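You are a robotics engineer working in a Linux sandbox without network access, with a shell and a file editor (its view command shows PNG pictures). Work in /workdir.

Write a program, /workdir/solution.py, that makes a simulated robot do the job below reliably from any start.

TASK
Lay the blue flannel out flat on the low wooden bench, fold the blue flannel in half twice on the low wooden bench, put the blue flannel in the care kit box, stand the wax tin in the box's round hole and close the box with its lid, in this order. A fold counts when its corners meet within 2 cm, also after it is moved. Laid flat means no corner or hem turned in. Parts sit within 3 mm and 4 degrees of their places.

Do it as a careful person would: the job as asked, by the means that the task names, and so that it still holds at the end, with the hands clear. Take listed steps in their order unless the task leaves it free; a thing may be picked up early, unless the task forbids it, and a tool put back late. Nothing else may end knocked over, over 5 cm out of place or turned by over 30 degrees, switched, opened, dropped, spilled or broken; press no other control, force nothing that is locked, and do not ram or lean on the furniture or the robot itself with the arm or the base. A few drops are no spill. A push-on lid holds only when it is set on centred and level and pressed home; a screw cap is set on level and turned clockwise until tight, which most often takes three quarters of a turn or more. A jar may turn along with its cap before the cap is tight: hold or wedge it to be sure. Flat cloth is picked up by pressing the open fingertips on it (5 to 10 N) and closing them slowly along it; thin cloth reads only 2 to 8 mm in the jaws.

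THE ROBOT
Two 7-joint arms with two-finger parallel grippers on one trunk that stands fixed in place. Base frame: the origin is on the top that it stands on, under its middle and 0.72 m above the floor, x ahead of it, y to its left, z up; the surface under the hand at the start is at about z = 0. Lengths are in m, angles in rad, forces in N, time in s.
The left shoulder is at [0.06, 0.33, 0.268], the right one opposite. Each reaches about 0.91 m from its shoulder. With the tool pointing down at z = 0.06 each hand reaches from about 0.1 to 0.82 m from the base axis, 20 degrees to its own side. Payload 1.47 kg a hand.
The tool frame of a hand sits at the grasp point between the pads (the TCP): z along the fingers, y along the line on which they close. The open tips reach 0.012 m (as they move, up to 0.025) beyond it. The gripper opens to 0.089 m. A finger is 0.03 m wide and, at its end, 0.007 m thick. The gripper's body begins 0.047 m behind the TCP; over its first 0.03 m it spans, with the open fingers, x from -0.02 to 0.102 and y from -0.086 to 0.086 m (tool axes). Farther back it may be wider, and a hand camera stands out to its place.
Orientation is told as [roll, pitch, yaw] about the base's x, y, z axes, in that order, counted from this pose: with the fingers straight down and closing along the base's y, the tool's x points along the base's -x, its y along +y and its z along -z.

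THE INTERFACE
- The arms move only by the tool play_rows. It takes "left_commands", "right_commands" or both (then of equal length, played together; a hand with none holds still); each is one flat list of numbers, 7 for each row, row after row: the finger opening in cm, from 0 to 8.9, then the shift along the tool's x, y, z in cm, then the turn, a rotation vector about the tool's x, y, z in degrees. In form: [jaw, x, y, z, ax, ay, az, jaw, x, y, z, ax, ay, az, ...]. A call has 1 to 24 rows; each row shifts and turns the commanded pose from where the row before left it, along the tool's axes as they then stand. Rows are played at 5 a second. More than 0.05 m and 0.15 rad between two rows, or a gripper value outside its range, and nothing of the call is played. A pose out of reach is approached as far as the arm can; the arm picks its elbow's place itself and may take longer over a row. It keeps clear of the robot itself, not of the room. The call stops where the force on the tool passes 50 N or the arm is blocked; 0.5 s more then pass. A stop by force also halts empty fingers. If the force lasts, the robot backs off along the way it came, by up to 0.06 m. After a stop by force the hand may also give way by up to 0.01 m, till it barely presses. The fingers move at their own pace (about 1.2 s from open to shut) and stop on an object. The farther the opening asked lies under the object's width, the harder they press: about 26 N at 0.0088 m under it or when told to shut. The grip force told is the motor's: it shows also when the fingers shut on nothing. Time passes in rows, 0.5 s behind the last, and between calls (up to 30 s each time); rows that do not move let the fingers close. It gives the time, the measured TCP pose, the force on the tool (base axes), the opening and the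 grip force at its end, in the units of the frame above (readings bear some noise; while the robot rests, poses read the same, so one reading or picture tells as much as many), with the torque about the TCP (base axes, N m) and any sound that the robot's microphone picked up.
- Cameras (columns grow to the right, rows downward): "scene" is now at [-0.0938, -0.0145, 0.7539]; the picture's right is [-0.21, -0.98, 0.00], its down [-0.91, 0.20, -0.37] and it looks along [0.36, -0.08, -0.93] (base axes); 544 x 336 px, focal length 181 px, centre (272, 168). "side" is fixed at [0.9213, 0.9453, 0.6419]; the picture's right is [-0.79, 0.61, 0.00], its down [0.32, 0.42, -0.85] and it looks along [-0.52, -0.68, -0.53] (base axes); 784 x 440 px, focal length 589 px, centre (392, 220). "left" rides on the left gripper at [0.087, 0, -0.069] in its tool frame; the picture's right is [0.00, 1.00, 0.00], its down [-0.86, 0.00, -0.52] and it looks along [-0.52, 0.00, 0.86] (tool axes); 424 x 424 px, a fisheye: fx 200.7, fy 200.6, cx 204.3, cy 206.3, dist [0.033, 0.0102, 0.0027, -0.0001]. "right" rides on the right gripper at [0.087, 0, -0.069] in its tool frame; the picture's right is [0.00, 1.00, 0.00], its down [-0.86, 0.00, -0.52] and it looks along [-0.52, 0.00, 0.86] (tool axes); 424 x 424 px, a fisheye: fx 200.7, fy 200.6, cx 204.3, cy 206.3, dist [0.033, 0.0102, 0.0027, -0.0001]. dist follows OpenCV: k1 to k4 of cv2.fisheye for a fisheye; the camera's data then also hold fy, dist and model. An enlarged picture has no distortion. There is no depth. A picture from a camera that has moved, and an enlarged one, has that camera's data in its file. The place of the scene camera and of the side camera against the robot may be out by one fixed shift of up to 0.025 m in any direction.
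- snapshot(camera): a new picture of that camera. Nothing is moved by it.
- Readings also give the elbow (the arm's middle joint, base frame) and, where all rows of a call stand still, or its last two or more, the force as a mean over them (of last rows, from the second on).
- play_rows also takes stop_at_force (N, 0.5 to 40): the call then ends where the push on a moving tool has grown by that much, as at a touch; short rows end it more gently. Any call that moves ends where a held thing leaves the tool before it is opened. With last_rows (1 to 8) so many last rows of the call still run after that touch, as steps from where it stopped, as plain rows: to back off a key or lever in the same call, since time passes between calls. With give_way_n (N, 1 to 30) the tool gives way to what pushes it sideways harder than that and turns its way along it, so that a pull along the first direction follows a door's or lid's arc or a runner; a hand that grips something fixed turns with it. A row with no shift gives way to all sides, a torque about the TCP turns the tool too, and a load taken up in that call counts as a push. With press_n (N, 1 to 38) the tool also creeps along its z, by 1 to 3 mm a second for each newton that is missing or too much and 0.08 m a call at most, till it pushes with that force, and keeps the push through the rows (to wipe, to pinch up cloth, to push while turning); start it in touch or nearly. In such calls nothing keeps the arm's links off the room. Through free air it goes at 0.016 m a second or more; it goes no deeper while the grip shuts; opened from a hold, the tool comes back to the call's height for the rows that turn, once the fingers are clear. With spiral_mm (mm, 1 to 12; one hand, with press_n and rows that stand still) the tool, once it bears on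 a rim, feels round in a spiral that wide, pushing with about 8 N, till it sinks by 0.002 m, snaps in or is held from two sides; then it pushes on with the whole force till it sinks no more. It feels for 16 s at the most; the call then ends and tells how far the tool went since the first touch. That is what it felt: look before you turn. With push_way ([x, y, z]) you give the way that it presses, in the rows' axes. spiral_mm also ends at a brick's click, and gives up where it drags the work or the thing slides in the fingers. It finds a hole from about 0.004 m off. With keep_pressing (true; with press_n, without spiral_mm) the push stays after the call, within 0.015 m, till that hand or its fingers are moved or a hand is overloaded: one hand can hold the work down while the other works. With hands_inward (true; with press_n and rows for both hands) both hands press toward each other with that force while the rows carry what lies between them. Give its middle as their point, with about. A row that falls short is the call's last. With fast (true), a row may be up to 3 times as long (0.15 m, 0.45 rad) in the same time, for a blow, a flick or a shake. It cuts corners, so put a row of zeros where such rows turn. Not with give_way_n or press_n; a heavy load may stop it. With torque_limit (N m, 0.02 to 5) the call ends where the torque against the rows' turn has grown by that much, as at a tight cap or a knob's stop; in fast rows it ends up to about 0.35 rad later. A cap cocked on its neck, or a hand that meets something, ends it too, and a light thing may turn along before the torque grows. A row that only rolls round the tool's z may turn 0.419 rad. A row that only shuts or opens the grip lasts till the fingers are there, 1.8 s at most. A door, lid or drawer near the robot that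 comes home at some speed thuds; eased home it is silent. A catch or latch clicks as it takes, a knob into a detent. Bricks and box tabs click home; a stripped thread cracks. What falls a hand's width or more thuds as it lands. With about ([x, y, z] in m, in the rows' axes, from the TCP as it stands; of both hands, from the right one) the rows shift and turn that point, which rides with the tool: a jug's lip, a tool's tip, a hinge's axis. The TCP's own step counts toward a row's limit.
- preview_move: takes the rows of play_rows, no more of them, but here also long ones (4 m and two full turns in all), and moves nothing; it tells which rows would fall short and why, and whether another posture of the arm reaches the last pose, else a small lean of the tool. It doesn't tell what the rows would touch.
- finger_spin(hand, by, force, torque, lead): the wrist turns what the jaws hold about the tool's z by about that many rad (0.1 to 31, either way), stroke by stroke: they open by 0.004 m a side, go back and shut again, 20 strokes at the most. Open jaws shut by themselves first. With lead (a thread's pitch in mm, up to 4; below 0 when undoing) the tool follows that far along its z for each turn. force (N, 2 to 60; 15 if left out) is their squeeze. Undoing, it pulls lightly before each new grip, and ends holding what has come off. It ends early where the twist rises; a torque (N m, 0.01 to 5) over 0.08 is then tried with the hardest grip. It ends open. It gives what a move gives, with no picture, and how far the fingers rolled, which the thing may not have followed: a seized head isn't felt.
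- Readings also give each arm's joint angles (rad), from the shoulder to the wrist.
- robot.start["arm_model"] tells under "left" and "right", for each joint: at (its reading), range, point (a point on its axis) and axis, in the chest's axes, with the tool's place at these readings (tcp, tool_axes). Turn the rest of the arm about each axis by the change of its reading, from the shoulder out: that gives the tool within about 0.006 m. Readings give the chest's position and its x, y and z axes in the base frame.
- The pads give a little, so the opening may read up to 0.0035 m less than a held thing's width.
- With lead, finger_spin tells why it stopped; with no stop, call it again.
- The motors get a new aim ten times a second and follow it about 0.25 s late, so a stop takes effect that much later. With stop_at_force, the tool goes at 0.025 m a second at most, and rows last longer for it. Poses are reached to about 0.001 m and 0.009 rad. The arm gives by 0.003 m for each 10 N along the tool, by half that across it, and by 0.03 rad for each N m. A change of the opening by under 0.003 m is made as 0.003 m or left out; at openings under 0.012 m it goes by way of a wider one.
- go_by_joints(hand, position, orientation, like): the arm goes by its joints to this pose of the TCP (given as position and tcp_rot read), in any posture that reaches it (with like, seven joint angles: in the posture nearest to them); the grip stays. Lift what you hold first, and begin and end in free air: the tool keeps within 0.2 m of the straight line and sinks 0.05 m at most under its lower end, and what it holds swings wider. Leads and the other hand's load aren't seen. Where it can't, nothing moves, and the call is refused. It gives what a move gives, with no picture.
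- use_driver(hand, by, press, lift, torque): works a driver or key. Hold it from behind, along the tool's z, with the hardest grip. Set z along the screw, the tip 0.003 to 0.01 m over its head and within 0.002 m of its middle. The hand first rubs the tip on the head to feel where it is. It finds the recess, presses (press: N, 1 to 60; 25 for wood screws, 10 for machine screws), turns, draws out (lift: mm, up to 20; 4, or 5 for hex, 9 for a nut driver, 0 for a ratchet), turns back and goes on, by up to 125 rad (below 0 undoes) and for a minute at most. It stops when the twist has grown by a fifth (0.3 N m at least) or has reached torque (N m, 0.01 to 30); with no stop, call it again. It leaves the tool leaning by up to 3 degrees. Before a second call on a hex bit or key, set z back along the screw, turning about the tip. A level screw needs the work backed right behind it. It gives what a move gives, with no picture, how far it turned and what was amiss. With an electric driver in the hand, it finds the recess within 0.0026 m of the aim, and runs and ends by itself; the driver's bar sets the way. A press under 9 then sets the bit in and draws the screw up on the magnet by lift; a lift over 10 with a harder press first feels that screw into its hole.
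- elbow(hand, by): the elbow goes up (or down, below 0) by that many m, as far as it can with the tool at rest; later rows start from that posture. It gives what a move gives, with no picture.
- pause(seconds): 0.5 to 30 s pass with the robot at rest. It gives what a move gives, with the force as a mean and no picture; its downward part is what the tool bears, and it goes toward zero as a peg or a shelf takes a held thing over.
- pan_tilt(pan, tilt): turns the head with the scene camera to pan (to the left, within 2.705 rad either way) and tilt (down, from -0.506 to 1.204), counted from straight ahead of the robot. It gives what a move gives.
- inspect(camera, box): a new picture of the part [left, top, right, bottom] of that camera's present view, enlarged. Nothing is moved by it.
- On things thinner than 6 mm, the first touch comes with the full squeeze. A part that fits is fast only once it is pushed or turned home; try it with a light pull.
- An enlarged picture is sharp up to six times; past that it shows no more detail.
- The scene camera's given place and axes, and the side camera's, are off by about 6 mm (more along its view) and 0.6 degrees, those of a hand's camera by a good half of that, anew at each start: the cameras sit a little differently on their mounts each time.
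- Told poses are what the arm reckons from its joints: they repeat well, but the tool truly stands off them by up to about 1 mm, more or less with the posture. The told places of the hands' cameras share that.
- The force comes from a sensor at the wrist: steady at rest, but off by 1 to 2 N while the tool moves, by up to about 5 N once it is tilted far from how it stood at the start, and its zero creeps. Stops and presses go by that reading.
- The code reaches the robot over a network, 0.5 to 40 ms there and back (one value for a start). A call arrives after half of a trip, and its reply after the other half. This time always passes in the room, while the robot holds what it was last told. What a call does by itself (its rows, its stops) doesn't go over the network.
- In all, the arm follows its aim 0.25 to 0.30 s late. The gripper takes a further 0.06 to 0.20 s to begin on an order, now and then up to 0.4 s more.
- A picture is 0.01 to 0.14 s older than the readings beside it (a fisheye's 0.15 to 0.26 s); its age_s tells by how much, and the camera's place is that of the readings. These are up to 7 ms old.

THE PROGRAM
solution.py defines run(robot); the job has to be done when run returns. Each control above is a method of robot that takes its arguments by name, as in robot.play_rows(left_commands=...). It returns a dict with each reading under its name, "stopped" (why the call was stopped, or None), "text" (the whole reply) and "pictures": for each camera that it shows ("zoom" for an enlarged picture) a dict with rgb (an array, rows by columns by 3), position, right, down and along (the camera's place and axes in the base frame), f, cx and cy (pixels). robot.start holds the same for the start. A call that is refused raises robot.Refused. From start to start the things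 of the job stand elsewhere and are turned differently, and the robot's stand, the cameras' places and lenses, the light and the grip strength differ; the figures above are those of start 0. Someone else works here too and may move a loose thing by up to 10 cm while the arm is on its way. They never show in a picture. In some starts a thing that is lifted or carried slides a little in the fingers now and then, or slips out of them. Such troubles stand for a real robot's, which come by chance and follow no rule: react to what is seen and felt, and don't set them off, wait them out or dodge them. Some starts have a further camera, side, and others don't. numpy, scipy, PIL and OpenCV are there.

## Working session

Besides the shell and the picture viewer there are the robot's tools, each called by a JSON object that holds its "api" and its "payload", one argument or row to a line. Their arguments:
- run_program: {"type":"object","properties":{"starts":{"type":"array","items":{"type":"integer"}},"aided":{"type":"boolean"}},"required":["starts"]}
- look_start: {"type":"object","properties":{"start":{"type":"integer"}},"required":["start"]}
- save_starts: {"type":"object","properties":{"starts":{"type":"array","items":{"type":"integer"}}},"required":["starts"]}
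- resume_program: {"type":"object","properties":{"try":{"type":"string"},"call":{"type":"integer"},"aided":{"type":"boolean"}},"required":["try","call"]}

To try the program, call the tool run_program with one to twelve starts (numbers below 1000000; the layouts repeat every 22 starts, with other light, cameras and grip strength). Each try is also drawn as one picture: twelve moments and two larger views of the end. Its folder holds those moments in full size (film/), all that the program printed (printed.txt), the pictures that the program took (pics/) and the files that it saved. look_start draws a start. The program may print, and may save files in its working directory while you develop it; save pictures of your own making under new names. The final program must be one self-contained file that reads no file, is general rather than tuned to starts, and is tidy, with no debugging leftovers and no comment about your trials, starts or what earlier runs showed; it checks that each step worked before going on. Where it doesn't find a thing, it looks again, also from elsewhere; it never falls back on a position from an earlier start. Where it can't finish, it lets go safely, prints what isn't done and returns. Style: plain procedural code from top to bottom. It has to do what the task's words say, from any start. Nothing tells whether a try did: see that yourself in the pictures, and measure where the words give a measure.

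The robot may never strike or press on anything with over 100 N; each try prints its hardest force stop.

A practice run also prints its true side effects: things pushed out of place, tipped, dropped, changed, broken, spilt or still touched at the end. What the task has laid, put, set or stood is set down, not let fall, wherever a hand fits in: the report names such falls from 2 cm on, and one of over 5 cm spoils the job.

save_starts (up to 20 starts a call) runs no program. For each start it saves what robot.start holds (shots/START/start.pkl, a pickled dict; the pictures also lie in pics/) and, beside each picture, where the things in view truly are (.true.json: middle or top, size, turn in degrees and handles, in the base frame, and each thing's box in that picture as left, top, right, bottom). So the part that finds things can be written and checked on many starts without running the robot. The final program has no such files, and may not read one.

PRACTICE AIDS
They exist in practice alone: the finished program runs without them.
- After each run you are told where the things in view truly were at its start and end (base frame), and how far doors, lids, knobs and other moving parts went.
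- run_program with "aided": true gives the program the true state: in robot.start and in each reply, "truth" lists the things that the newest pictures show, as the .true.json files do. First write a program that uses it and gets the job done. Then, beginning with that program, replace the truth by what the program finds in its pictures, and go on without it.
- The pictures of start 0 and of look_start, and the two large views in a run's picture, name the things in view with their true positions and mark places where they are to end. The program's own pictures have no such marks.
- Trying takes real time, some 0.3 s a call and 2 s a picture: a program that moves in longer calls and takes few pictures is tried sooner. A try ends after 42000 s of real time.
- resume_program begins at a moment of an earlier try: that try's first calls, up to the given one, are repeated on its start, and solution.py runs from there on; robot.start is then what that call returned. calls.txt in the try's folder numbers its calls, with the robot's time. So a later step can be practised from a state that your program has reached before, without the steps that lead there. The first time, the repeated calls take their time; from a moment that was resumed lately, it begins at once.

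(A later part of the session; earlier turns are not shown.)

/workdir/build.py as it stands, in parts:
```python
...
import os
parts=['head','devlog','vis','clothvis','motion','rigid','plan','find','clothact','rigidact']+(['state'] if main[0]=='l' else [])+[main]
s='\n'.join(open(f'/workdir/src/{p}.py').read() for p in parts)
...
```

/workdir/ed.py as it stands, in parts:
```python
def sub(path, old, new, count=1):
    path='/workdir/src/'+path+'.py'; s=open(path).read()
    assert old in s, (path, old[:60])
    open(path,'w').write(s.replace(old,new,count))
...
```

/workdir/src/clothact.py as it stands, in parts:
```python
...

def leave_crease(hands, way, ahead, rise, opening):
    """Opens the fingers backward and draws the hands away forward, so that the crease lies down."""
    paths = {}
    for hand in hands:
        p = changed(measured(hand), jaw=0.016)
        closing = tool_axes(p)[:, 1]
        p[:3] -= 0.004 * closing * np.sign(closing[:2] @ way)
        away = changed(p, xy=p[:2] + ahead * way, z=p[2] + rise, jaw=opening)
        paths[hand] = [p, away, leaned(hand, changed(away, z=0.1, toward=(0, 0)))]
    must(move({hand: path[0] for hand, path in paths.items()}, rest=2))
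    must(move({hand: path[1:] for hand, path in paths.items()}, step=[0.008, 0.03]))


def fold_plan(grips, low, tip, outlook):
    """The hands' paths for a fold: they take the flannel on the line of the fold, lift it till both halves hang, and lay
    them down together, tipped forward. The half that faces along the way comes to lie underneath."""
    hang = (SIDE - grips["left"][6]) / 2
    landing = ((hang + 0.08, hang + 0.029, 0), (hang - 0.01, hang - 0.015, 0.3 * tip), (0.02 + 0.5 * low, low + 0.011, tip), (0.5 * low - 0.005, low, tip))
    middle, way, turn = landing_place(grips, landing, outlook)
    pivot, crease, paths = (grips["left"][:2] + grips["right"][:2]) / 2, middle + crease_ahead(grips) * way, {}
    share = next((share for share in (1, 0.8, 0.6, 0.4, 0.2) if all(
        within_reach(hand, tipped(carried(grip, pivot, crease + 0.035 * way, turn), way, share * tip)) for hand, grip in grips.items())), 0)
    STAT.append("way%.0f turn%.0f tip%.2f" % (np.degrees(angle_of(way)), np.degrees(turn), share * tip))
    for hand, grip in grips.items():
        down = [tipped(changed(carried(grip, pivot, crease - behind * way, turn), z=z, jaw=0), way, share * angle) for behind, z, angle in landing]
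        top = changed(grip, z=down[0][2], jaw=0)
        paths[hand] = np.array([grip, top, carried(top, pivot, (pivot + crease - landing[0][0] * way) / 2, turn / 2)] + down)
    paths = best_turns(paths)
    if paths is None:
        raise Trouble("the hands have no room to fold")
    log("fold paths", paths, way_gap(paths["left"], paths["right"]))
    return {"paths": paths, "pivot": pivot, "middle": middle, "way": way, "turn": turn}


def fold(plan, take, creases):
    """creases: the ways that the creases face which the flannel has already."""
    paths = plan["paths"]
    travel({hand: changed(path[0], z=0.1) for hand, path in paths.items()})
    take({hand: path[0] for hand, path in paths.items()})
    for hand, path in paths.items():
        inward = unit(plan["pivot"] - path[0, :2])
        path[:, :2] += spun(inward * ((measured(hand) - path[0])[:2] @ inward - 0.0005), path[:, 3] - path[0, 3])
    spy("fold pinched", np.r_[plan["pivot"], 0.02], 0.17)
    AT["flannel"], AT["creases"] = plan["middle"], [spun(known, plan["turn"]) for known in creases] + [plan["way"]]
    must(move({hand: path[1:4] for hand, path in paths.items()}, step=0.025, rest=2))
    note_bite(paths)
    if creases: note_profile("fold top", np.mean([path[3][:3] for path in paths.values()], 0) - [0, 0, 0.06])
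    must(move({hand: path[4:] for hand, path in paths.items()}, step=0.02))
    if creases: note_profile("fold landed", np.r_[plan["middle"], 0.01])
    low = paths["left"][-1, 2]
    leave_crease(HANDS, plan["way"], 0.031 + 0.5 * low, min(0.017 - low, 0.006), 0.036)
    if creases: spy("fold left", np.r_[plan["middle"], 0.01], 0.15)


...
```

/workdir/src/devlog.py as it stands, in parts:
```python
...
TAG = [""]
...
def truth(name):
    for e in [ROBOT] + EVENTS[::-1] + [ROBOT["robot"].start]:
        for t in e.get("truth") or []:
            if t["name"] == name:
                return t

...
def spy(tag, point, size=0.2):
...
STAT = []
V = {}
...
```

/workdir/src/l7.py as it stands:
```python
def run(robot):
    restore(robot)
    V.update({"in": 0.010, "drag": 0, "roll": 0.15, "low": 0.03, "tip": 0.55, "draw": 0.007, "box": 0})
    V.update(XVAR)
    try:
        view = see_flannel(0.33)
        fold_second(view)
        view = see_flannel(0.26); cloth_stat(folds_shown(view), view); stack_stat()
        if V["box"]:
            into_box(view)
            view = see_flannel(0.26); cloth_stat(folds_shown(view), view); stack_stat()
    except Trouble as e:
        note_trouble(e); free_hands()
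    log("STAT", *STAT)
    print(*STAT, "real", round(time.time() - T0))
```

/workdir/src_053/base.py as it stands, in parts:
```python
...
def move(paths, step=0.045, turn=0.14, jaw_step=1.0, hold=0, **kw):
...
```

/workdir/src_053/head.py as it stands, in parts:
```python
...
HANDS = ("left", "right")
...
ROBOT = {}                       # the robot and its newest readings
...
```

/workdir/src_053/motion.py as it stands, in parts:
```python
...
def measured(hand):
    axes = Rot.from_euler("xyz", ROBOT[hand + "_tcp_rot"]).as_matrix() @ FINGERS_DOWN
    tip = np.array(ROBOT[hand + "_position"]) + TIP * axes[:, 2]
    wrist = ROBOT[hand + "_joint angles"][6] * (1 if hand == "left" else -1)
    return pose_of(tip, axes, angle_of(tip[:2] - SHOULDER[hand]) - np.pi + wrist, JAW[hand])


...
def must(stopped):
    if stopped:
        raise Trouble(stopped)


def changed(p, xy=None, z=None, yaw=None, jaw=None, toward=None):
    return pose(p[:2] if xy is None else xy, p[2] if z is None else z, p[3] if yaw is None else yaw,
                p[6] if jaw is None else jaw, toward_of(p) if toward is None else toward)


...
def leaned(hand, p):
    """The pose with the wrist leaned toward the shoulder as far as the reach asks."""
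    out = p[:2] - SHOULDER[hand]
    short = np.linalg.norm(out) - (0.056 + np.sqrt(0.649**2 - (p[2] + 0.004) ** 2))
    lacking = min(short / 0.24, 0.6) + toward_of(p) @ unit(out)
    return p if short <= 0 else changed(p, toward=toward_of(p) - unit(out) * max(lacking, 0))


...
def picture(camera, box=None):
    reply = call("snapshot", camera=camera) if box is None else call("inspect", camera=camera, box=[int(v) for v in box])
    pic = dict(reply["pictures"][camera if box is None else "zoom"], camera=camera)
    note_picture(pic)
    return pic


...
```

```bash
cd /workdir && cat src/clothvis.py src/find.py
```

```text
# ---------------------------------------------------------------- seeing the flannel

def tints(image):
    """Logarithms of green to red and of blue to green: colour, whatever the brightness."""
    image = cv2.GaussianBlur(image, (0, 0), 0.8) + 3
    return np.log(image[..., 1] / image[..., 0]), np.log(image[..., 2] / image[..., 1])


def cloth_mask(image, valid, least_blue):
    """The flannel in a top view: the bluish patch that holds the most plain blue."""
    green, blue = tints(image)
    core = valid & (blue > 0.03) & (green + blue > 0.15) & (image[..., 2] > 25)
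    loose = (valid & (blue > least_blue) & (green + blue > -0.12)).astype(np.uint8)
    count, labels = cv2.connectedComponents(cv2.morphologyEx(loose, cv2.MORPH_OPEN, np.ones((2, 2))) & loose, connectivity=4)
    votes = np.bincount(labels[core], minlength=count)
    votes[0] = 0
    if votes.max() < 300:
        return np.zeros_like(loose)
    mask = cv2.dilate((labels == votes.argmax()).astype(np.uint8), np.ones((3, 3))) & loose
    outlines = cv2.findContours(mask, cv2.RETR_EXTERNAL, cv2.CHAIN_APPROX_NONE)[0]
    return cv2.drawContours(np.zeros_like(mask), [max(outlines, key=cv2.contourArea)], -1, 1, cv2.FILLED)


def outline_of(mask, points):
    """The outline of a mask in the base frame, counter-clockwise, a point every millimetre."""
    cells = max(cv2.findContours(mask, cv2.RETR_EXTERNAL, cv2.CHAIN_APPROX_NONE)[0], key=len)[:, 0]
    line = gaussian_filter1d(points[cells[:, 1], cells[:, 0], :2], 1.0, axis=0, mode="wrap")
    if cross(line, np.roll(line, -1, 0)).sum() < 0:
        line = line[::-1]
    line = np.vstack([line, line[:1]])
    run = np.r_[0, np.cumsum(np.linalg.norm(np.diff(line, axis=0), axis=1))]
    at = np.arange(0, run[-1], 0.001)
    return np.stack([np.interp(at, run, line[:, 0]), np.interp(at, run, line[:, 1])], 1)


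def cross(a, b):
    return a[..., 0] * b[..., 1] - a[..., 1] * b[..., 0]


def unit(v):
    return np.asarray(v, float) / (np.linalg.norm(v) + 1e-12)


def fit_line(points):
    """Middle, direction (from the first point to the last) and scatter of a run of points."""
    middle = points.mean(0)
    _, spread, axes = np.linalg.svd(points - middle, full_matrices=False)
    return middle, axes[0] * np.sign(axes[0] @ (points[-1] - points[0])), spread[1] / np.sqrt(len(points))


def meet(p, d, q, e):
    return p + d * cross(q - p, e) / (cross(d, e) + 1e-12)


def cloth_view(pic, centre, half=0.3, z=0.002):
    """What one picture shows of the flannel, or None."""
    image, valid, points = top_view(pic, centre, half, z)
    least_blue = -0.13
    if "box" in AT:
        least_blue = np.where(point_gaps(points[..., :2], footprint("box")) < 0.004, 0.06, least_blue)
    mask = cloth_mask(image, valid, least_blue)
    if mask.sum() < 3000:
        return None
    outline = outline_of(mask, points)
    cells = np.round((outline - points[0, 0, :2]) / 0.001).astype(int).clip(0, len(mask) - 1)
    rim = cv2.erode(valid.astype(np.uint8), np.ones((7, 7)), borderValue=0)[cells[:, 0], cells[:, 1]] == 0
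    return {"pic": pic, "eye": frame(pic)[0], "mask": mask, "points": points, "outline": outline, "rim": rim,
            "whole": not rim.any(), "area": mask.sum() * 1e-6, "centre": points[mask > 0][:, :2].mean(0)}


def straight_run(line, k, way):
    """The outline as it leaves its point k one way: a place on it, its direction, and for how many millimetres it is straight."""
    middle, direction, _ = fit_line(line[(k + way * np.arange(3, 17)) % len(line)])
    for length in range(20, 64, 4):
        longer = fit_line(line[(k + way * np.arange(3, length + 1)) % len(line)])
        if longer[2] > 0.0006 + 4e-6 * length:
            return middle, direction, length - 4
        if length <= 32:
            middle, direction, _ = longer
    return middle, direction, 60


def tips_of(view):
    """The pointed places of the outline, each with the two hems that leave it, counter-clockwise first."""
    line = view["outline"]
    back, ahead = line - np.roll(line, 9, 0), np.roll(line, -9, 0) - line
    turn = np.arctan2(cross(back, ahead), (back * ahead).sum(1))
    tips = []
    for k in np.flatnonzero((turn > 0.65) & (turn == maximum_filter1d(turn, 17, mode="wrap")) & ~view["rim"]):
        (p, d, run_d), (q, e, run_e) = straight_run(line, k, 1), straight_run(line, k, -1)
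        point, angle = meet(p, d, q, e), np.degrees(np.arccos(np.clip(d @ e, -1, 1)))
        blunt = np.linalg.norm(point - line[k])
        doubt = max(angle - 95, 0) / 25 + 600 * min(blunt, 0.01) - min(run_d, run_e) / 60
        tips.append({"point": point if blunt < 0.008 else line[k], "hems": np.array([d, e]), "runs": (run_d, run_e), "doubt": doubt, "eye": view["eye"]})
    return tips


def crossing(eyes, points):
    """Where the rays from these eyes through these points of the bench meet, and by how much they miss each other."""
    ways = np.c_[points, np.full(len(points), 0.002)] - eyes
    ways /= np.linalg.norm(ways, axis=1)[:, None]
    across = np.eye(3) - ways[:, :, None] * ways[:, None]
    point = np.linalg.solve(across.sum(0) + np.diag([0, 0, 1e-4]), np.einsum("kij,kj->i", across, eyes))
    return point, np.linalg.norm(np.einsum("kij,kj->ki", across, point - eyes), axis=1).max()


def likely_corners(views):
    """The tips that several views show, the least doubtful first: a true corner lies on the bench, square and with straight
    hems, and the end of a fold doesn't."""
    groups = []
    for tip in sorted((tip for view in views for tip in tips_of(view)), key=lambda tip: tip["doubt"]):
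        for group in groups:
            if (np.linalg.norm(group[0]["point"] - tip["point"]) < 0.014 and unit(group[0]["hems"].sum(0)) @ unit(tip["hems"].sum(0)) > 0.7
                    and not any(np.allclose(known["eye"], tip["eye"]) for known in group)):
                group.append(tip)
                break
        else:
            groups.append([tip])
    corners = []
    for group in (group for group in groups if len(group) > 1):
        every = {key: np.array([tip[key] for tip in group]) for key in group[0]}
        point, miss = crossing(every["eye"], every["point"])
        doubt = np.median(every["doubt"]) + 250 * np.clip(point[2], 0.002, 0.014) + 500 * miss + len(views) - len(group) - 1
        corners.append({"point": point[:2], "hems": np.array([unit(hem) for hem in np.median(every["hems"], 0)]),
                        "runs": np.median(every["runs"], 0), "doubt": doubt})
    return sorted(corners, key=lambda corner: corner["doubt"])


def neighbours(corners, outline):
    """Pairs of corners that one hem may join, the likeliest first; each corner's side tells which of its hems that is."""
    line = gaussian_filter1d(outline, 4.0, axis=0, mode="wrap")
    at = [np.linalg.norm(line - corner["point"], axis=1).argmin() for corner in corners]
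    pairs = []
    for (a, start), (b, end) in permutations(zip(corners, at), 2):
        count, chord = (end - start) % len(line), b["point"] - a["point"]
        path = np.vstack([a["point"], np.roll(line, -start, 0)[:count + 1], b["point"]])
        length, apart = np.linalg.norm(np.diff(path, axis=0), axis=1).sum(), np.linalg.norm(chord)
        straight = ramp(apart, 0.22, 0.27) * ramp(np.abs(cross(unit(chord), path - a["point"])).max(), 0.035, 0.015)
        passed = sum(max(3.5 - corner["doubt"], 0) for corner, k in zip(corners, at) if 15 < (k - start) % len(line) < count - 15)
        misfit = max(length - 0.305, 0) * 60 + max(0.22 - length, 0) * 30 + max(apart - 0.3, 0) * 200
        pairs.append((a["doubt"] + b["doubt"] + misfit + passed - 3 * straight, dict(a, side=0), dict(b, side=1)))
    return sorted(pairs, key=lambda pair: pair[0])


def frame_of(view):
    """The corners of the smallest rectangle round the outline, counter-clockwise."""
    rough = cv2.boxPoints(cv2.minAreaRect((view["outline"] * 1000).astype(np.float32))).astype(float) / 1000
    return rough if cross(rough[1] - rough[0], rough[2] - rough[1]) > 0 else rough[::-1]


def corners_of(view):
    """The four tips of a flannel that lies squarely, counter-clockwise."""
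    line, rough, corners = view["outline"], frame_of(view), []
    for k in range(4):
        way = unit(unit(rough[k] - rough[k - 1]) + unit(rough[k] - rough[k - 3]))
        far = line @ way
        tip = line[far > far.max() - 0.002].mean(0)
        corners.append(tip + way * (far.max() + 0.0013 - tip @ way))
    return np.array(corners)


def bluntness(view):
    """How far the outline stays, at its worst corner, from where the two edges next to that corner would meet."""
    line, rough, gaps = view["outline"], frame_of(view), []
    for k in range(4):
        ways = [unit(rough[k - 3] - rough[k]), unit(rough[k - 1] - rough[k])]
        edges = []
        for way, inward in (ways, ways[::-1]):
            along, inside = (line - rough[k]) @ way, (line - rough[k]) @ inward
            near = (along > 0.018) & (along < 0.07) & (inside < np.minimum(0.8 * along, 0.035))
            edges += fit_line(line[near])[:2] if near.sum() > 15 else (rough[k], way)
        gaps.append(np.linalg.norm(line - meet(*edges), axis=1).min())
    return max(gaps)


def side_lengths(corners):
    return np.linalg.norm(np.roll(corners, -1, 0) - corners, axis=1)


def squarely(view):
    """Whether the outline has four corners and not much besides."""
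    return bluntness(view) < 0.012 and inside(corners_of(view), view["outline"]) > -0.032


def folds_shown(view):
    """How many neat folds the outline tells of: 0 where the flannel lies flat, None where it is neither flat nor neatly folded."""
    sides, share, gap = np.sort(side_lengths(corners_of(view))), view["area"] / SIDE**2, bluntness(view)
    short, long = np.sort(side_lengths(frame_of(view))[:2])
    log("shape", "share %.3f" % share, sides, "rect %.3f %.3f gap %.4f" % (short, long, gap))
    if share > 0.965 and sides[0] > 0.2845 and gap < 0.008:
        return 0
    if 0.47 < share and short < 0.157 and 0.29 < sides[2] and long < 0.31 and gap < 0.01:
        return 1
    if 0.235 < share and long < 0.161 and gap < 0.016:
        return 2
    return None

# ---------------------------------------------------------------- looking for things

SWEEPS = ([(0.69, 0.27), (0.47, 0.05), (0.25, -0.17)], [(0.3, 0.45), (0.55, -0.05), (0.22, 0.02)])
MIDDLE = np.array([0.45, 0.05])


def sweep(k):
    """Pictures of the whole bench, from high up."""
    TAG[0] = "sweep"
    return [look_down(xy, 0.42, -2.4, ahead=0.04) for xy in SWEEPS[k % 2]]


def guess(name, pics, centre, half):
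    """A thing's place in these pictures, or None. The lid may lie on the bench, on the box or against it."""
    rough, fit, heights = {"box": (rough_box, fit_box, [RIM]), "lid": (rough_lid, fit_lid, [LID_TOP, LID_SEATED, 0.03]),
                           "tin": (rough_tin, fit_rings, [TIN_TOP, TIN_TOP + 0.01])}[name]
    best, most = None, -1.0
    for z in heights:
        place = rough(pics, centre, half, z)
        if place is not None:
            place, share = fit(pics, place)
            best, most = (place, share) if share > most else (best, most)
        if most > 0.7:
            break
    return best, most


def search(name, pics=None):
    """The rough place of a thing, wherever on the bench it is."""
    for k in range(4):
        pics = pics or sweep(k)
        if name == "flannel":
            views = [view for view in (cloth_view(pic, pic["position"], 0.45) for pic in pics) if view]
            place = max(views, key=lambda view: view["area"] * (1 + view["whole"]))["centre"] if views else None
        else:
            place = guess(name, pics, MIDDLE, 0.55)[0]
        if place is not None:
            return place
        pics = None
    raise Trouble("the %s is nowhere to be seen" % name)


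def locate(name, yaw=None):
    """Measures the box, the lid or the tin from above; returns that picture."""
    for k in range(5):
        TAG[0] = name
        pic = look_down(AT[name], 0.22 if name == "tin" else 0.33, yaw, aside=(0, 0, 0.03, -0.03, 0)[k])
        place, share = guess(name, [pic], AT[name], 0.3)
        if place is None or (k == 2 and share < 0.4):
            AT[name] = search(name)
            continue
        if name == "tin":
            check(name, place, share)
            TAG[0] = "tin zoom"
            place, share = fit_rings([enlarged(pic, np.c_[rectangle(place, 0, (0.11, 0.11)), np.full(4, place[3])])], place)
        moved, AT[name] = np.linalg.norm(place[:2] - AT[name][:2]), place
        check(name, place, share)
        if moved < 0.03 and share > (0.5 if k < 3 else 0.25):
            return pic
    raise Trouble("could not measure the " + name)


def margin_round(outline, margin):
    out = outline - outline.mean(0)
    return np.c_[outline + margin * out / np.linalg.norm(out, axis=1)[:, None], np.zeros(len(out))]


def see_flannel(height):
    """A view of the whole flannel from above, from an enlarged picture if that shows it whole."""
    for _ in range(5):
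        TAG[0] = "flannel"
        z = 0.012 if "box" in AT and point_gaps(AT["flannel"], footprint("box")) < 0 else 0.002
        view = cloth_view(look_down(AT["flannel"], height), AT["flannel"], z=z)
        if view is None:
            AT["flannel"] = search("flannel")
            continue
        AT["flannel"] = (view["outline"].min(0) + view["outline"].max(0)) / 2
        if view["whole"]:
            TAG[0] = "zoom"
            close = cloth_view(enlarged(view["pic"], margin_round(view["outline"], 0.02)), AT["flannel"], z=z)
            return close if close and close["whole"] else view
        height = min(height + 0.06, 0.45)
    raise Trouble("could not see the whole flannel")


def circle(hand, outline, enlarge=True):
    """Plain and enlarged pictures of what lies within an outline, from up to four sides."""
    centre, radius = cv2.minEnclosingCircle(outline.astype(np.float32))
    centre, height = np.array(centre), np.clip(2 * radius + 0.05, 0.28, 0.4)
    turns = angle_of(centre - SHOULDER[hand]) - 1.0 - 0.95 * np.arange(4)
    plain, close = [], []
    for yaw, ahead, aside, higher in zip(turns, (0.07, 0.04, 0.03, 0.08), (0.06, -0.06, 0.06, -0.06), (0.04, 0, 0, 0.04)):
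        p = look_pose(hand, centre, height + higher, yaw, ahead, aside)
        if holds(other(hand)) and route_gap([(hand, p)]) < 0.015:
            continue
        TAG[0] = "survey"
        plain.append(look_from(hand, p))
        TAG[0] = "close"
        if enlarge:
            close.append(enlarged(plain[-1], margin_round(outline, 0.02)))
    if not MOUNT[hand].any():
        calibrate(hand, ROBOT["bench pictures"] + plain, centre)
        ROBOT["bench pictures"] += plain
    return plain, close


def corners_around(hand, outline):
    """The likely corners of the flannel within an outline, and the flannel's own outline."""
    plain, close = ([view for view in (cloth_view(pic, outline.mean(0), 0.32) for pic in pics) if view] for pics in circle(hand, outline))
    if not plain:
        raise Trouble("the flannel is not where it was")
    corners = likely_corners(close)
    note_corners(corners)
    return corners, max(plain, key=lambda view: view["area"] * (1 + view["whole"]))["outline"]


def find_things(pics):
    for name in ("box", "lid", "tin"):
        AT[name] = search(name, pics)
        check(name, AT[name], 1)


def survey():
    """Finds all four things, and how the left camera sits on its hand."""
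    pics = sweep(0)
    learn_bench(pics)
    ROBOT["bench pictures"] = list(pics)
    AT["flannel"] = search("flannel", pics)
    for k in range(3):
        circle("left", rectangle(AT["flannel"] + 0.1 * np.sign(k) * heading(2.5 * k), 0, (0.2, 0.2)), enlarge=False)
        if MOUNT["left"].any():
            return find_things(pics)
    raise Trouble("could not find how the camera sits on the hand")
```

```bash
cd /workdir; cat st.sh; cat seq.py; cat shearq.py; cat f2err.py; ./st.sh 048 200 | head -120
```

```text
#!/bin/bash
# usage: st.sh NNN [width]
for d in $(ls -d runs/$1_start* | sort -t t -k3 -n); do echo "== ${d#*_}"; sed -n '/STAT/,$p' $d/log.txt | grep -v '^ *$' | grep -v STAT | sed 's/sNone/s-/; s/!! the flannel would not lie as it should/LIMIT/; s/drag0 / /g; s/pair//g' | cut -c1-${2:-230}; done
"""seq.py rundir t0 t1 tagregex cols height : montage of pictures in a time window"""
exec(open('/workdir/dev.py').read())
import re
ims=[]
for spec in sys.argv[4:]:
    d,t0,t1=spec.split(':'); d='runs/'+d.replace('_','_start')
    for e in events(d):
        if float(t0)<=e['clock']<=float(t1) and re.fullmatch(sys.argv[1],e['tag']):
            im=cv2.imread(e['file']); im=(255*(im/255.)**0.55).astype(np.uint8) if e['tag']=='gathered' else im; H=int(sys.argv[3])
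            if e['camera']=='side' and im.shape[1]>im.shape[0]*1.4: c=(im.shape[1]-int(im.shape[0]*1.4))//2; im=im[:,c:im.shape[1]-c]
            im=cv2.resize(im,(int(im.shape[1]*H/im.shape[0]),H),interpolation=cv2.INTER_AREA); ims.append(label(im,'%s %.0f %s'%(d[14:],e['clock'],e['tag'])))
n=int(sys.argv[2]); rows=[np.hstack(ims[k:k+n]) for k in range(0,len(ims),n)]; W=max(r.shape[1] for r in rows)
cv2.imwrite('/tmp/a.png',np.vstack([np.pad(r,((0,0),(0,W-r.shape[1]),(0,0))) for r in rows])); print(len(ims))
exec(open('/workdir/dev.py').read())
import re
for d in sorted(glob.glob('runs/0[45]*_start*'),key=lambda d:(d[5:8],int(d.split('start')[1]))):
    if d[5:8] not in sys.argv[1:] or not os.path.exists(d+'/events.pkl'): continue
    ev=events(d); txt=open(d+'/log.txt').read()
    lands=[(float(m[1]),float(m[2])) for m in re.finditer(r'\[\s*([\d.]+)\s+\d+\] landing \[.*?\] way (-?\d+)',txt)]
    for i,e in enumerate(ev):
        if e['tag']!='fold landed': continue
        t=etruth(e,'blue flannel'); q=np.array(t['own_corners'])
        if np.linalg.norm(q[:,None]-q[None],axis=-1).max()>0.05: continue
        w=heading(np.radians([a for c,a in lands if c<e['clock']][-1]))
        z=[x for x in ev[i+1:] if x['tag']=='zoom'][:1]
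        if not z: continue
        t2=etruth(z[0],'blue flannel'); q2=np.array(t2['own_corners'])
        hand=np.mean([e['pose'][h][:2] for h in HANDS],0)
        top=[x for x in ev[:i] if x['tag']=='fold top' and x['clock']>e['clock']-8]
        hz=np.round(1000*(np.mean([top[-1]['pose'][h][2] for h in HANDS])-np.array(etruth(top[-1],'blue flannel')['own_corners'])[:,2])).astype(int) if top else ''
        a=1000*(hand-q[:,:2])@w; b=1000*(hand-q2[:,:2])@w
        print(d[5:].replace('start',''),'hang',hz,'landed',np.round(a).astype(int),'z',np.round(1000*q[:,2]).astype(int),'moved',np.round(b-a).astype(int),'top',round(1000*t2['top_z']),'tip',round(np.mean([toward_of(e['pose'][h])@w for h in HANDS]),2), 'shear %.0f nest %.0f'%(b[3]-b[2],(b[0]+b[1]-b[2]-b[3])/2))
# signed corner places after second folds: f2err.py NNN...
exec(open('/workdir/dev.py').read())
import re,ast
for r in sys.argv[1:]:
 for d in sorted(glob.glob(f'runs/{r}_start*'),key=lambda d:int(d.split('start')[1])):
    prev=None; way=None; V=''
    for l in open(d+'/log.txt'):
        if "'bias2'" in l: V=re.search(r"'bias2': [\d.]+",l)[0]
        m=re.search(r'landing \[.*\] way (-?\d+)',l)
        if m: way=heading(np.radians(float(m[1])))
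        if 'shape' in l: shape=l.split('shape')[1].strip()
        m=re.search(r'(seen \w+|fold landed|box landed|scoop lifted) true (\[\[.*\]\])',l)
        if not m: continue
        oc=np.array(ast.literal_eval(m[2]))
        if np.linalg.norm(oc[:,None]-oc[None],axis=-1).max()<.07 and way is not None:
            q=oc[:,:2]-oc[:,:2].mean(0)
            w=way if oc[:,0].mean()<.55 else heading(np.pi/4)
            print(d[5:],V[9:],l[1:7],m[1][:11].ljust(11),' '.join('%d:(%3.0f %3.0f z%2.0f)'%(k,-1000*q[k]@w,1000*q[k]@left_of(w),1000*oc[k,2]) for k in range(4)),'max %.0f'%(1000*np.linalg.norm(oc[:,None]-oc[None],axis=-1).max()), shape[-32:] if 'seen' in m[1] else '')
== start1
 31s s- a0.30 [102 116] o0.29 z60: (l2* r3)drag37 tease l2(60,50):70 tease r3(60,30):54 share0.99 
 70s s- a0.43 [131 138 207 215] o0.44 z44: (l2* r3) (60,60)z0.0 l2.9 (60,60)z-0.1 r2.6 span262 
 137s s- a0.97 D14/16 [278 289 289 293] o0.96 z15: hem0 295 lx:40/rx:30 
 158s s0 a1.00 D14/12 [288 289 295 295] o0.99 z9: diag 13 in45 pull8.3 
 178s s0 a1.01 D-1/-3 [288 294 296 298] o0.99 z7: way-51 turn-7 tip0.35 l2.9/r2.9 sym-131,-130,124,132 l2.9/r2.9 
 217s s1 a0.52 [2 6] o0.51 z10: hem l way-6 turn-45 tip0.55 
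   d10 r0.30 l3.8/r3.8 sym127,-133,-132,121 l3.8/r3.8 
 262s s- a0.28 [23] o0.27 z28: 0(9 1 z2) 1(6 -7 z1) 2(-14 2 z1) 3(-1 5 z6) askew0.0/1.1 peel171/106 skim l2.9/r2.9 span114 LIMIT
== start2
 32s s- a0.28 [ 89 100] o0.28 z64: (l2* r3)drag12 tease l2(22,24):70 tease r3(60,44):60 share0.99 
 69s s- a0.31 [90 99] o0.32 z47: (l2* r3) tease l2(48,16):70 
 96s s- a0.40 [ 96 133 196 211] o0.40 z43: (l2* r3) (54,16)z0.6 l6.3 (60,60)z-0.1 r2.8 span260 
 160s s- a0.84 [207 274 288 295] o0.83 z32: (l1* r0) (60,60)z0.5 l2.8 (60,60)z0.3 r2.4 span257 
 223s s- a0.99 D9/11 [284 286 291 295] o0.97 z10: hem0 297 lx:37/rx:37 
 245s s0 a1.00 D8/8 [291 292 292 293] o1.00 z9: diag 13 in45 pull7.1 LIMIT
== start3
 32s s- a0.30 [ 97 108] o0.29 z58: (l2* r3)drag34 tease l2(60,28):70 tease r3(60,18):70 share0.61 
 67s s- a0.35 [118 119] o0.34 z57: (l2* rx)drag206 tease l2(28,54):70 
 94s s- a0.38 [108 120 178 191] o0.36 z48: (l2* r3) (28,60)z0.3 l2.9 (38,46)z0.1 r7.9 span264 
 161s s- a0.89 D36/29 [244 263 289 292] o0.86 z24: hem0 297 lx:74/rx:20 
 184s s- a0.99 D32/29 [269 290 293 293] o0.96 z18: hem1 273 lx:0/rx:41 
 204s s- a1.00 D26/21 [278 289 291 296] o0.97 z11: hem2 296 lx:28/rx:28 
 228s s0 a1.00 D26/19 [283 289 295 297] o0.97 z9: diag 13 in45 pull10.7 LIMIT
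== start4
 32s s- a0.30 [101 109] o0.30 z57: (l2* r3) tease l2(60,50):70 
 60s s- a0.38 [107 113] o0.38 z47: (l2* r3) (60,60)z0.2 l2.3 (60,60)z0.0 r2.9 span262 
 129s s- a0.97 D20/15 [275 284 286 293] o0.95 z14: hem0 304 lx:45/rx:31 
 150s s0 a0.99 D14/14 [284 287 293 295] o0.97 z8: diag 13 in45 pull9.0 
 170s s0 a1.01 D-1/-2 [289 293 296 296] o1.00 z7: way-56 turn-15 tip0.35 l2.3/r2.9 sym-130,-132,124,132 l2.3/r2.9 
 214s s1 a0.52 [2 4] o0.52 z8: hem l way-3 turn-38 tip0.55 
   d10 r0.30 l4.1/r4.1 sym134,-131,-131,131 l4.1/r4.1 
 260s s2 a0.27 [29] o0.27 z23: 0(8 6 z1) 1(4 1 z2) 2(-16 -9 z1) 3(5 2 z17) dress5  F-0.4 LIMIT
== start5
 32s s- a0.28 [ 76 111] o0.28 z54: (l2* r3)drag36 tease r3(60,32):46 
 70s s- a0.30 [ 48 111] o0.30 z55: (l2* r3) (60,46)z-0.2 l3.2 (42,60)z0.5 r2.6 span245 
 136s s- a0.96 D27/26 [276 288 288 290] o0.95 z12: hem0 277 lx:31/rx:31 
 156s s0 a0.99 D22/20 [287 289 292 294] o0.98 z8: diag 13 in45 pull11.0 
 180s s0 a1.00 D1/0 [291 293 294 297] o1.00 z6: way-53 turn-7 tip0.35 l2.9/r2.9 sym-132,-141,119,131 l2.9/r2.9 
 221s s- a0.53 [17 32] o0.54 z15: askew0.0/0.0 peel127/246 skim l2.6/r2.6 span254 LIMIT
== start8
 34s s- a0.33 [ 95 110] o0.33 z54: (l2* r3) tease l2(60,30):58 
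 61s s- a0.37 [108 115] o0.37 z52: (l2* r3) (60,38)z0.0 l2.7 (60,60)z-0.3 r2.7 span261 
 129s s- a0.90 D30/24 [264 267 282 294] o0.88 z30: hem0 290 lx:55/rx:32 
 151s s0 a0.99 D27/24 [282 288 291 294] o0.98 z11: diag 13 in45 pull12.3 
 170s s0 a1.00 D3/-0 [289 292 293 295] o0.99 z10: way-49 turn-7 tip0.35 l3.2/r2.7 sym-131,-133,126,126 l2.7/r2.7 
 211s s1 a0.52 [6 7] o0.52 z11: hem l way3 turn-38 tip0.55 
   d13 r0.20 l4.4 l9.2/r5.6 sym129,-131,-132,125 l5.2/r3.6 
 261s s2 a0.28 [13] o0.27 z26: 0(6 2 z2) 1(3 -6 z2) 2(-5 2 z1) 3(-4 2 z9) dress5  F-0.7 LIMIT
== start9
 30s s- a0.30 [ 95 109] o0.30 z62: (l2* r3)drag25 tease l2(38,32):70 
 58s s- a0.35 [106 108] o0.36 z47: (l2* r3) (60,60)z0.6 l2.9 (60,60)z-0.1 r2.9 span257 
 130s s- a0.97 D24/17 [277 284 287 293] o0.96 z14: hem0 304 lx:21/rx:29 
 151s s0 a0.99 D17/16 [286 287 293 294] o0.98 z7: diag 13 in45 pull9.7 
 170s s0 a1.00 D-2/-1 [289 293 293 295] o0.99 z8: way-52 turn-15 tip0.35 l2.9/r2.9 sym-131,-131,125,129 l2.9/r2.9 
 210s s1 a0.52 [2 4] o0.51 z10: hem l way-6 turn-45 tip0.55 
   d10 r0.30 l4.1/r3.2 sym131,-134,-134,130 l4.1/r2.9 
 253s s2 a0.27 [17] o0.26 z21: 0(7 2 z2) 1(3 -3 z1) 2(-9 -3 z1) 3(-1 5 z6) dress5  F0.6 LIMIT
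== start10
 30s s- a0.32 [ 96 108] o0.32 z53: (l2 r3*) tease l2(60,34):70 tease r3(60,44):70 share0.51 
 66s s- a0.35 [111 114] o0.35 z49: (l2* r3) tease l2(28,38):62 
 93s s- a0.34 [110 114] o0.33 z48: (l2* r3) (34,42)z0.6 l3.2 (60,40)z-0.1 r2.7 span267 
 160s s- a0.89 D28/28 [242 286 289 291] o0.88 z32: hem0 291 lx:28/rx:6 
 181s s- a0.94 D28/30 [269 284 292 292] o0.93 z22: (l1* r0) (60,60)z0.1 l2.7 (60,60)z-0.3 r2.4 span251 LIMIT
== start11
 31s s- a0.30 [ 78 107] o0.30 z55: (l2* r3) tease l2(60,34):70 
 60s s- a0.38 [104 104] o0.39 z47: (l2* r3) (60,60)z-0.1 l2.7 (60,60)z0.4 r2.7 span245 
 131s s- a0.97 D19/18 [277 281 290 291] o0.97 z14: hem0 297 lx:42/rx:40 
 151s s0 a0.99 D16/13 [286 289 294 295] o0.99 z7: diag 13 in45 pull8.6 
 170s s0 a1.01 D3/1 [291 295 296 296] o1.00 z7: way-59 turn-15 tip0.35 l2.7/r2.7 sym-132,-130,126,130 l2.7/r2.7 
 211s s1 a0.52 [3 5] o0.52 z10: hem l way-6 turn-38 tip0.55 
   d13 r0.20 l4.0 l4.5/r2.7 sym125,-131,-132,117 l4.5/r2.7 
 258s s- a0.28 [22] o0.26 z35: 0(10 -1 z3) 1(3 -5 z2) 2(-5 -5 z1) 3(-8 10 z3) askew0.0/1.1 peel173/97 skim l2.5/r2.7 span93 LIMIT
== start13
 32s s- a0.29 [ 97 117] o0.28 z55: (l2* r3)drag38 tease l2(60,24):70 tease r3(60,44):70 share0.64 
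 65s s- a0.37 [112 124 142 208] o0.36 z55: (l2* r3) (44,56)z0.0 l3.2 (60,60)z-0.3 r2.9 span267 
 131s s- a0.96 D18/13 [274 284 290 295] o0.93 z16: hem0 306 lx:43/rx:43 
 152s s0 a1.00 D21/20 [288 289 293 294] o0.99 z7: diag 13 in45 pull10.8 
 170s s0 a1.00 D0/-2 [291 293 294 294] o0.99 z7: way-54 turn-7 tip0.35 l2.9/r2.9 sym-132,-130,127,129 l2.9/r2.9 
 210s s1 a0.52 [2 5] o0.51 z12: hem l way13 turn-22 tip0.55 
   d13 r0.20 l5.6/r3.6 sym133,-133,-134,128 l5.6/r3.6 
 258s s2 a0.27 [17] o0.26 z19: 0(7 4 z3) 1(2 -4 z2) 2(-9 -1 z1) 3(0 1 z7) dress5  F0.0 LIMIT
== start16
 32s s- a0.25 [ 89 118] o0.25 z54: (l2* r3)drag62 tease l2(24,58):70 tease r3(60,50):70 share0.84 refused 
 70s s- a0.41 [105 126 198 202] o0.41 z44: (l2* r3) (60,58)z0.1 l2.7 (60,60)z0.0 r2.7 span262 
 145s s- a0.96 D19/24 [277 284 288 288] o0.96 z15: hem0 290 lx:29/rx:42 
 166s s0 a1.00 D12/12 [286 288 295 296] o0.98 z8: diag 13 in45 pull8.4 
 185s s0 a1.01 D-1/-0 [289 294 296 296] o1.00 z8: way-53 turn-15 tip0.35 l2.7/r2.7 sym-131,-130,126,129 l2.7/r2.7 
 224s s1 a0.52 [3 4] o0.51 z9: hem l way7 turn-30 tip0.55 
   d13 r0.20 l3.3 l3.3/r3.6 sym132,-130,-129,131 
   d13 r0.20 l3.3 l4.5/r5.7 sym134,-129,-128,134 l4.5/r3.9 
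 313s s2 a0.27 [20] o0.27 z15: 0(7 1 z2) 1(3 -6 z1) 2(-13 1 z2) 3(4 3 z6) dress5  F-0.2 LIMIT
== start19
 34s s- a0.29 [ 79 113] o0.30 z62: (l2* r3)drag32 (60,60)z0.3 l2.7 (60,58)z-0.2 r2.3 span257 
 102s s- a0.97 D20/19 [276 286 286 292] o0.95 z15: hem0 303 lx:42/rx:42 
 124s s0 a1.00 D21/20 [288 289 295 296] o0.99 z7: diag 13 in45 pull11.0 
 144s s0 a1.00 D-1/-3 [290 291 294 295] o0.98 z6: way-53 turn-7 tip0.35 l2.7/r2.7 sym-131,-130,127,131 l2.7/r2.7 
 184s s1 a0.52 [1 6] o0.51 z10: hem l way14 turn-22 tip0.55 
   d10 r0.30 l4.0/r4.4 sym135,-132,-131,130 l4.0/r4.0 
 232s s2 a0.27 [18] o0.27 z23: 0(7 2 z2) 1(4 -6 z1) 2(-11 4 z2) 3(-0 -1 z10) dress5  F0.3 
 245s s2 a0.27 [18] o0.27 z23: 0(7 2 z2) 1(4 -6 z1) 2(-11 3 z2) 3(0 1 z7) l8.8 l6.1 l3.6 
 271s s2 a0.26 [7] o0.26 z25: 0(3 2 z8) 1(0 -4 z7) 2(-3 2 z7) 3(-1 -1 z13) dress5  F0.4 LIMIT
```

```bash
cd /workdir && cat ed.py && cat > /tmp/e.py <<'EOF'
from ed import *
sub('clothact','''def fold_plan(grips, low, tip, outlook):''','''def iron(ends, way):
    """Lays the crease of a fold down, which stands up where the fingers held it, with the flat of the shut fingers."""
    def at(ahead, z):
        return {hand: changed(p, xy=p[:2] + ahead * way, z=z + V["iron z"], jaw=0) for hand, p in ends.items()}
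    must(move({hand: [at(0.02, 0.04)[hand], at(-0.02, 0.035)[hand], at(-0.016, 0.016)[hand]] for hand in HANDS}, step=0.015, rest=2))
    note_along("before", way)
    must(move(at(0.006, 0.006), step=0.004, rest=2))
    note_along("down", way)
    must(move(at(0.022, 0.005), step=0.004, rest=2))
    note_along("stroked", way)
    must(move({hand: [at(0.03, 0.03)[hand], leaned(hand, changed(at(0.03, 0.1)[hand], toward=(0, 0), jaw=0.03))] for hand in HANDS}, step=[0.008, 0.03]))
    note_along("ironed", way)


def fold_plan(grips, low, tip, outlook):''')
sub('clothact','''def leave_crease(hands, way, ahead, rise, opening):''','''def leave_crease(hands, way, ahead, rise, opening, up=True):''')
sub('clothact','''path[1:] for hand, path in paths.items()}, step=[0.008, 0.03]))''','''path[1:2 + up] for hand, path in paths.items()}, step=[0.008, 0.03][:1 + up]))''')
sub('clothact','''    leave_crease(HANDS, plan["way"], 0.031 + 0.5 * low, min(0.017 - low, 0.006), 0.036)
''','''    if creases: note_along("landed", plan["way"], True)
    leave_crease(HANDS, plan["way"], 0.031 + 0.5 * low, min(0.017 - low, 0.006), 0.036, not (creases and V["iron"]))
    if creases and V["iron"]:
        iron({hand: path[-1] for hand, path in paths.items()}, plan["way"])
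''')
open('src/devlog.py','a').write('''
def note_along(tag, way, first=False):
    TAG[0] = "iron " + tag
    picture(V["hem hand"], (90, 130, 330, 370))
    t = truth("blue flannel")
    if first:
        V["origin"] = measured(V["hem hand"])[:2]
    if t:
        oc = np.array(t["own_corners"])
        STAT.append("\\n    %s %s z%.0f F%.1f" % (tag, np.round(1000 * (V["origin"] - oc[:, :2]) @ way).astype(int), 1000 * t["top_z"], ROBOT[V["hem hand"] + "_wrist_force"][2]))
    if V.get("spy"):
        spy("iron side " + tag, np.r_[V["origin"], 0.01], 0.07)
''')
sub('l7','''"low": 0.03, "tip": 0.55, "draw": 0.007, "box": 0}''','''"low": 0.0125, "tip": 0.55, "draw": 0.007, "box": 1, "iron": 1, "iron z": 0.005, "spy": 1}''')
EOF
PYTHONPATH=. python3 /tmp/e.py && python3 build.py l7
```

```text
def sub(path, old, new, count=1):
    path='/workdir/src/'+path+'.py'; s=open(path).read()
    assert old in s, (path, old[:60])
    open(path,'w').write(s.replace(old,new,count))
def cut(path, start, end, new):
    path='/workdir/src/'+path+'.py'; s=open(path).read(); a=s.index(start); b=s.index(end,a) if end else len(s)
    open(path,'w').write(s[:a]+new+s[b:])
```

{"api": "resume_program", "payload": {
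  "try": "048_start13",
  "call": 145,
  "aided": true
}}

```text
start 13: the program ran to its end; ended at 277 s after 58 calls; force stops 0; side effects: none; picture: runs/055_start13/film.png
truly, at the start (base frame, m): blue flannel middle [0.359, 0.099, 0.017], its own corners [[0.329, 0.005, 0.008], [0.42, 0.082, 0.002], [0.388, 0.195, 0.003], [0.251, 0.062, 0.002]], 28% lying open; low wooden bench top [0.297, 0.17, 0.0], turned 45.0 degrees; care kit box inside top [0.711, 0.23, 0.005], turned 45.0 degrees; red wax tin middle [0.126, -0.011, 0.016], turned 74.0 degrees; maple box lid middle [0.22, -0.223, 0.018], turned 43.0 degrees
truly, at the end (base frame, m): blue flannel middle [0.713, 0.235, 0.009], its own corners [[0.612, 0.241, 0.01], [0.616, 0.24, 0.008], [0.613, 0.242, 0.006], [0.618, 0.245, 0.013]], 26% lying open; low wooden bench top [0.297, 0.17, 0.0], turned 45.0 degrees; care kit box inside top [0.711, 0.23, 0.005], turned 45.0 degrees; red wax tin middle [0.126, -0.011, 0.016], turned 74.0 degrees; maple box lid middle [0.22, -0.223, 0.018], turned 43.0 degrees; care kit box middle [0.686, 0.254, 0.022], turned 45.0 degrees
hem l way13 turn-22 tip0.55 l4.4/r3.2 sym131,-133,-134,127 l4.4/r3.2 
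    top [134 131 132 123] 
    landed [136 131 122 131] 
    landed [136 131 123 132] z29 F0.9 
    before [137 132 124 133] z25 F0.4 
    down [134 132 124 127] z24 F0.5 
    stroked [134 132 124 128] z24 F0.4 
    ironed [134 132 124 128] z24 F0.2 
 255s s2 a0.28 [11] o0.26 z24: 0(5 2 z4) 1(3 -3 z2) 2(-6 -1 z1) 3(-1 1 z8) l6.4 l3.6 l3.6 
 277s s2 a0.25 [9] o0.26 z23: 0(3 1 z10) 1(1 -2 z8) 2(1 1 z6) 3(-4 -0 z13) real 688
```

```bash
cd /workdir && python3 seq.py 'iron side.*|fold landed|fold left|scoop lifted|box landed' 3 340 055_13:0:999 && cp /tmp/a.png /tmp/b.png && python3 seq.py 'iron [a-z]*|zoom' 4 380 055_13:0:999; grep -E "shape|gathered left|gathered right" runs/055_start13/log.txt
```

```text
9
8
[ 229.6   148] gathered left [ 0.357   0.1366  0.0033 -0.9438 -0.1254 -0.0945  0.    ] F [0.5, 0.4, 5.8] w 0.0044 27.9 q [-0.251, 0.019, 0.831, 2.798, 0.206, 0.187, 2.578]
[ 229.6   148] gathered right [ 0.4287  0.0389  0.0041 -4.0979  0.1999  0.1434  0.    ] F [-0.8, 0.4, 9.4] w 0.0032 27.2 q [0.511, 0.478, 0.201, 2.056, 0.269, 0.616, 1.424]
[ 254.6   440] shape share 0.277 [0.1491 0.1508 0.1518 0.1578] rect 0.158 0.158 gap 0.0051
[ 276.9   688] shape share 0.252 [0.1438 0.1465 0.1502 0.1502] rect 0.151 0.151 gap 0.0048
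```

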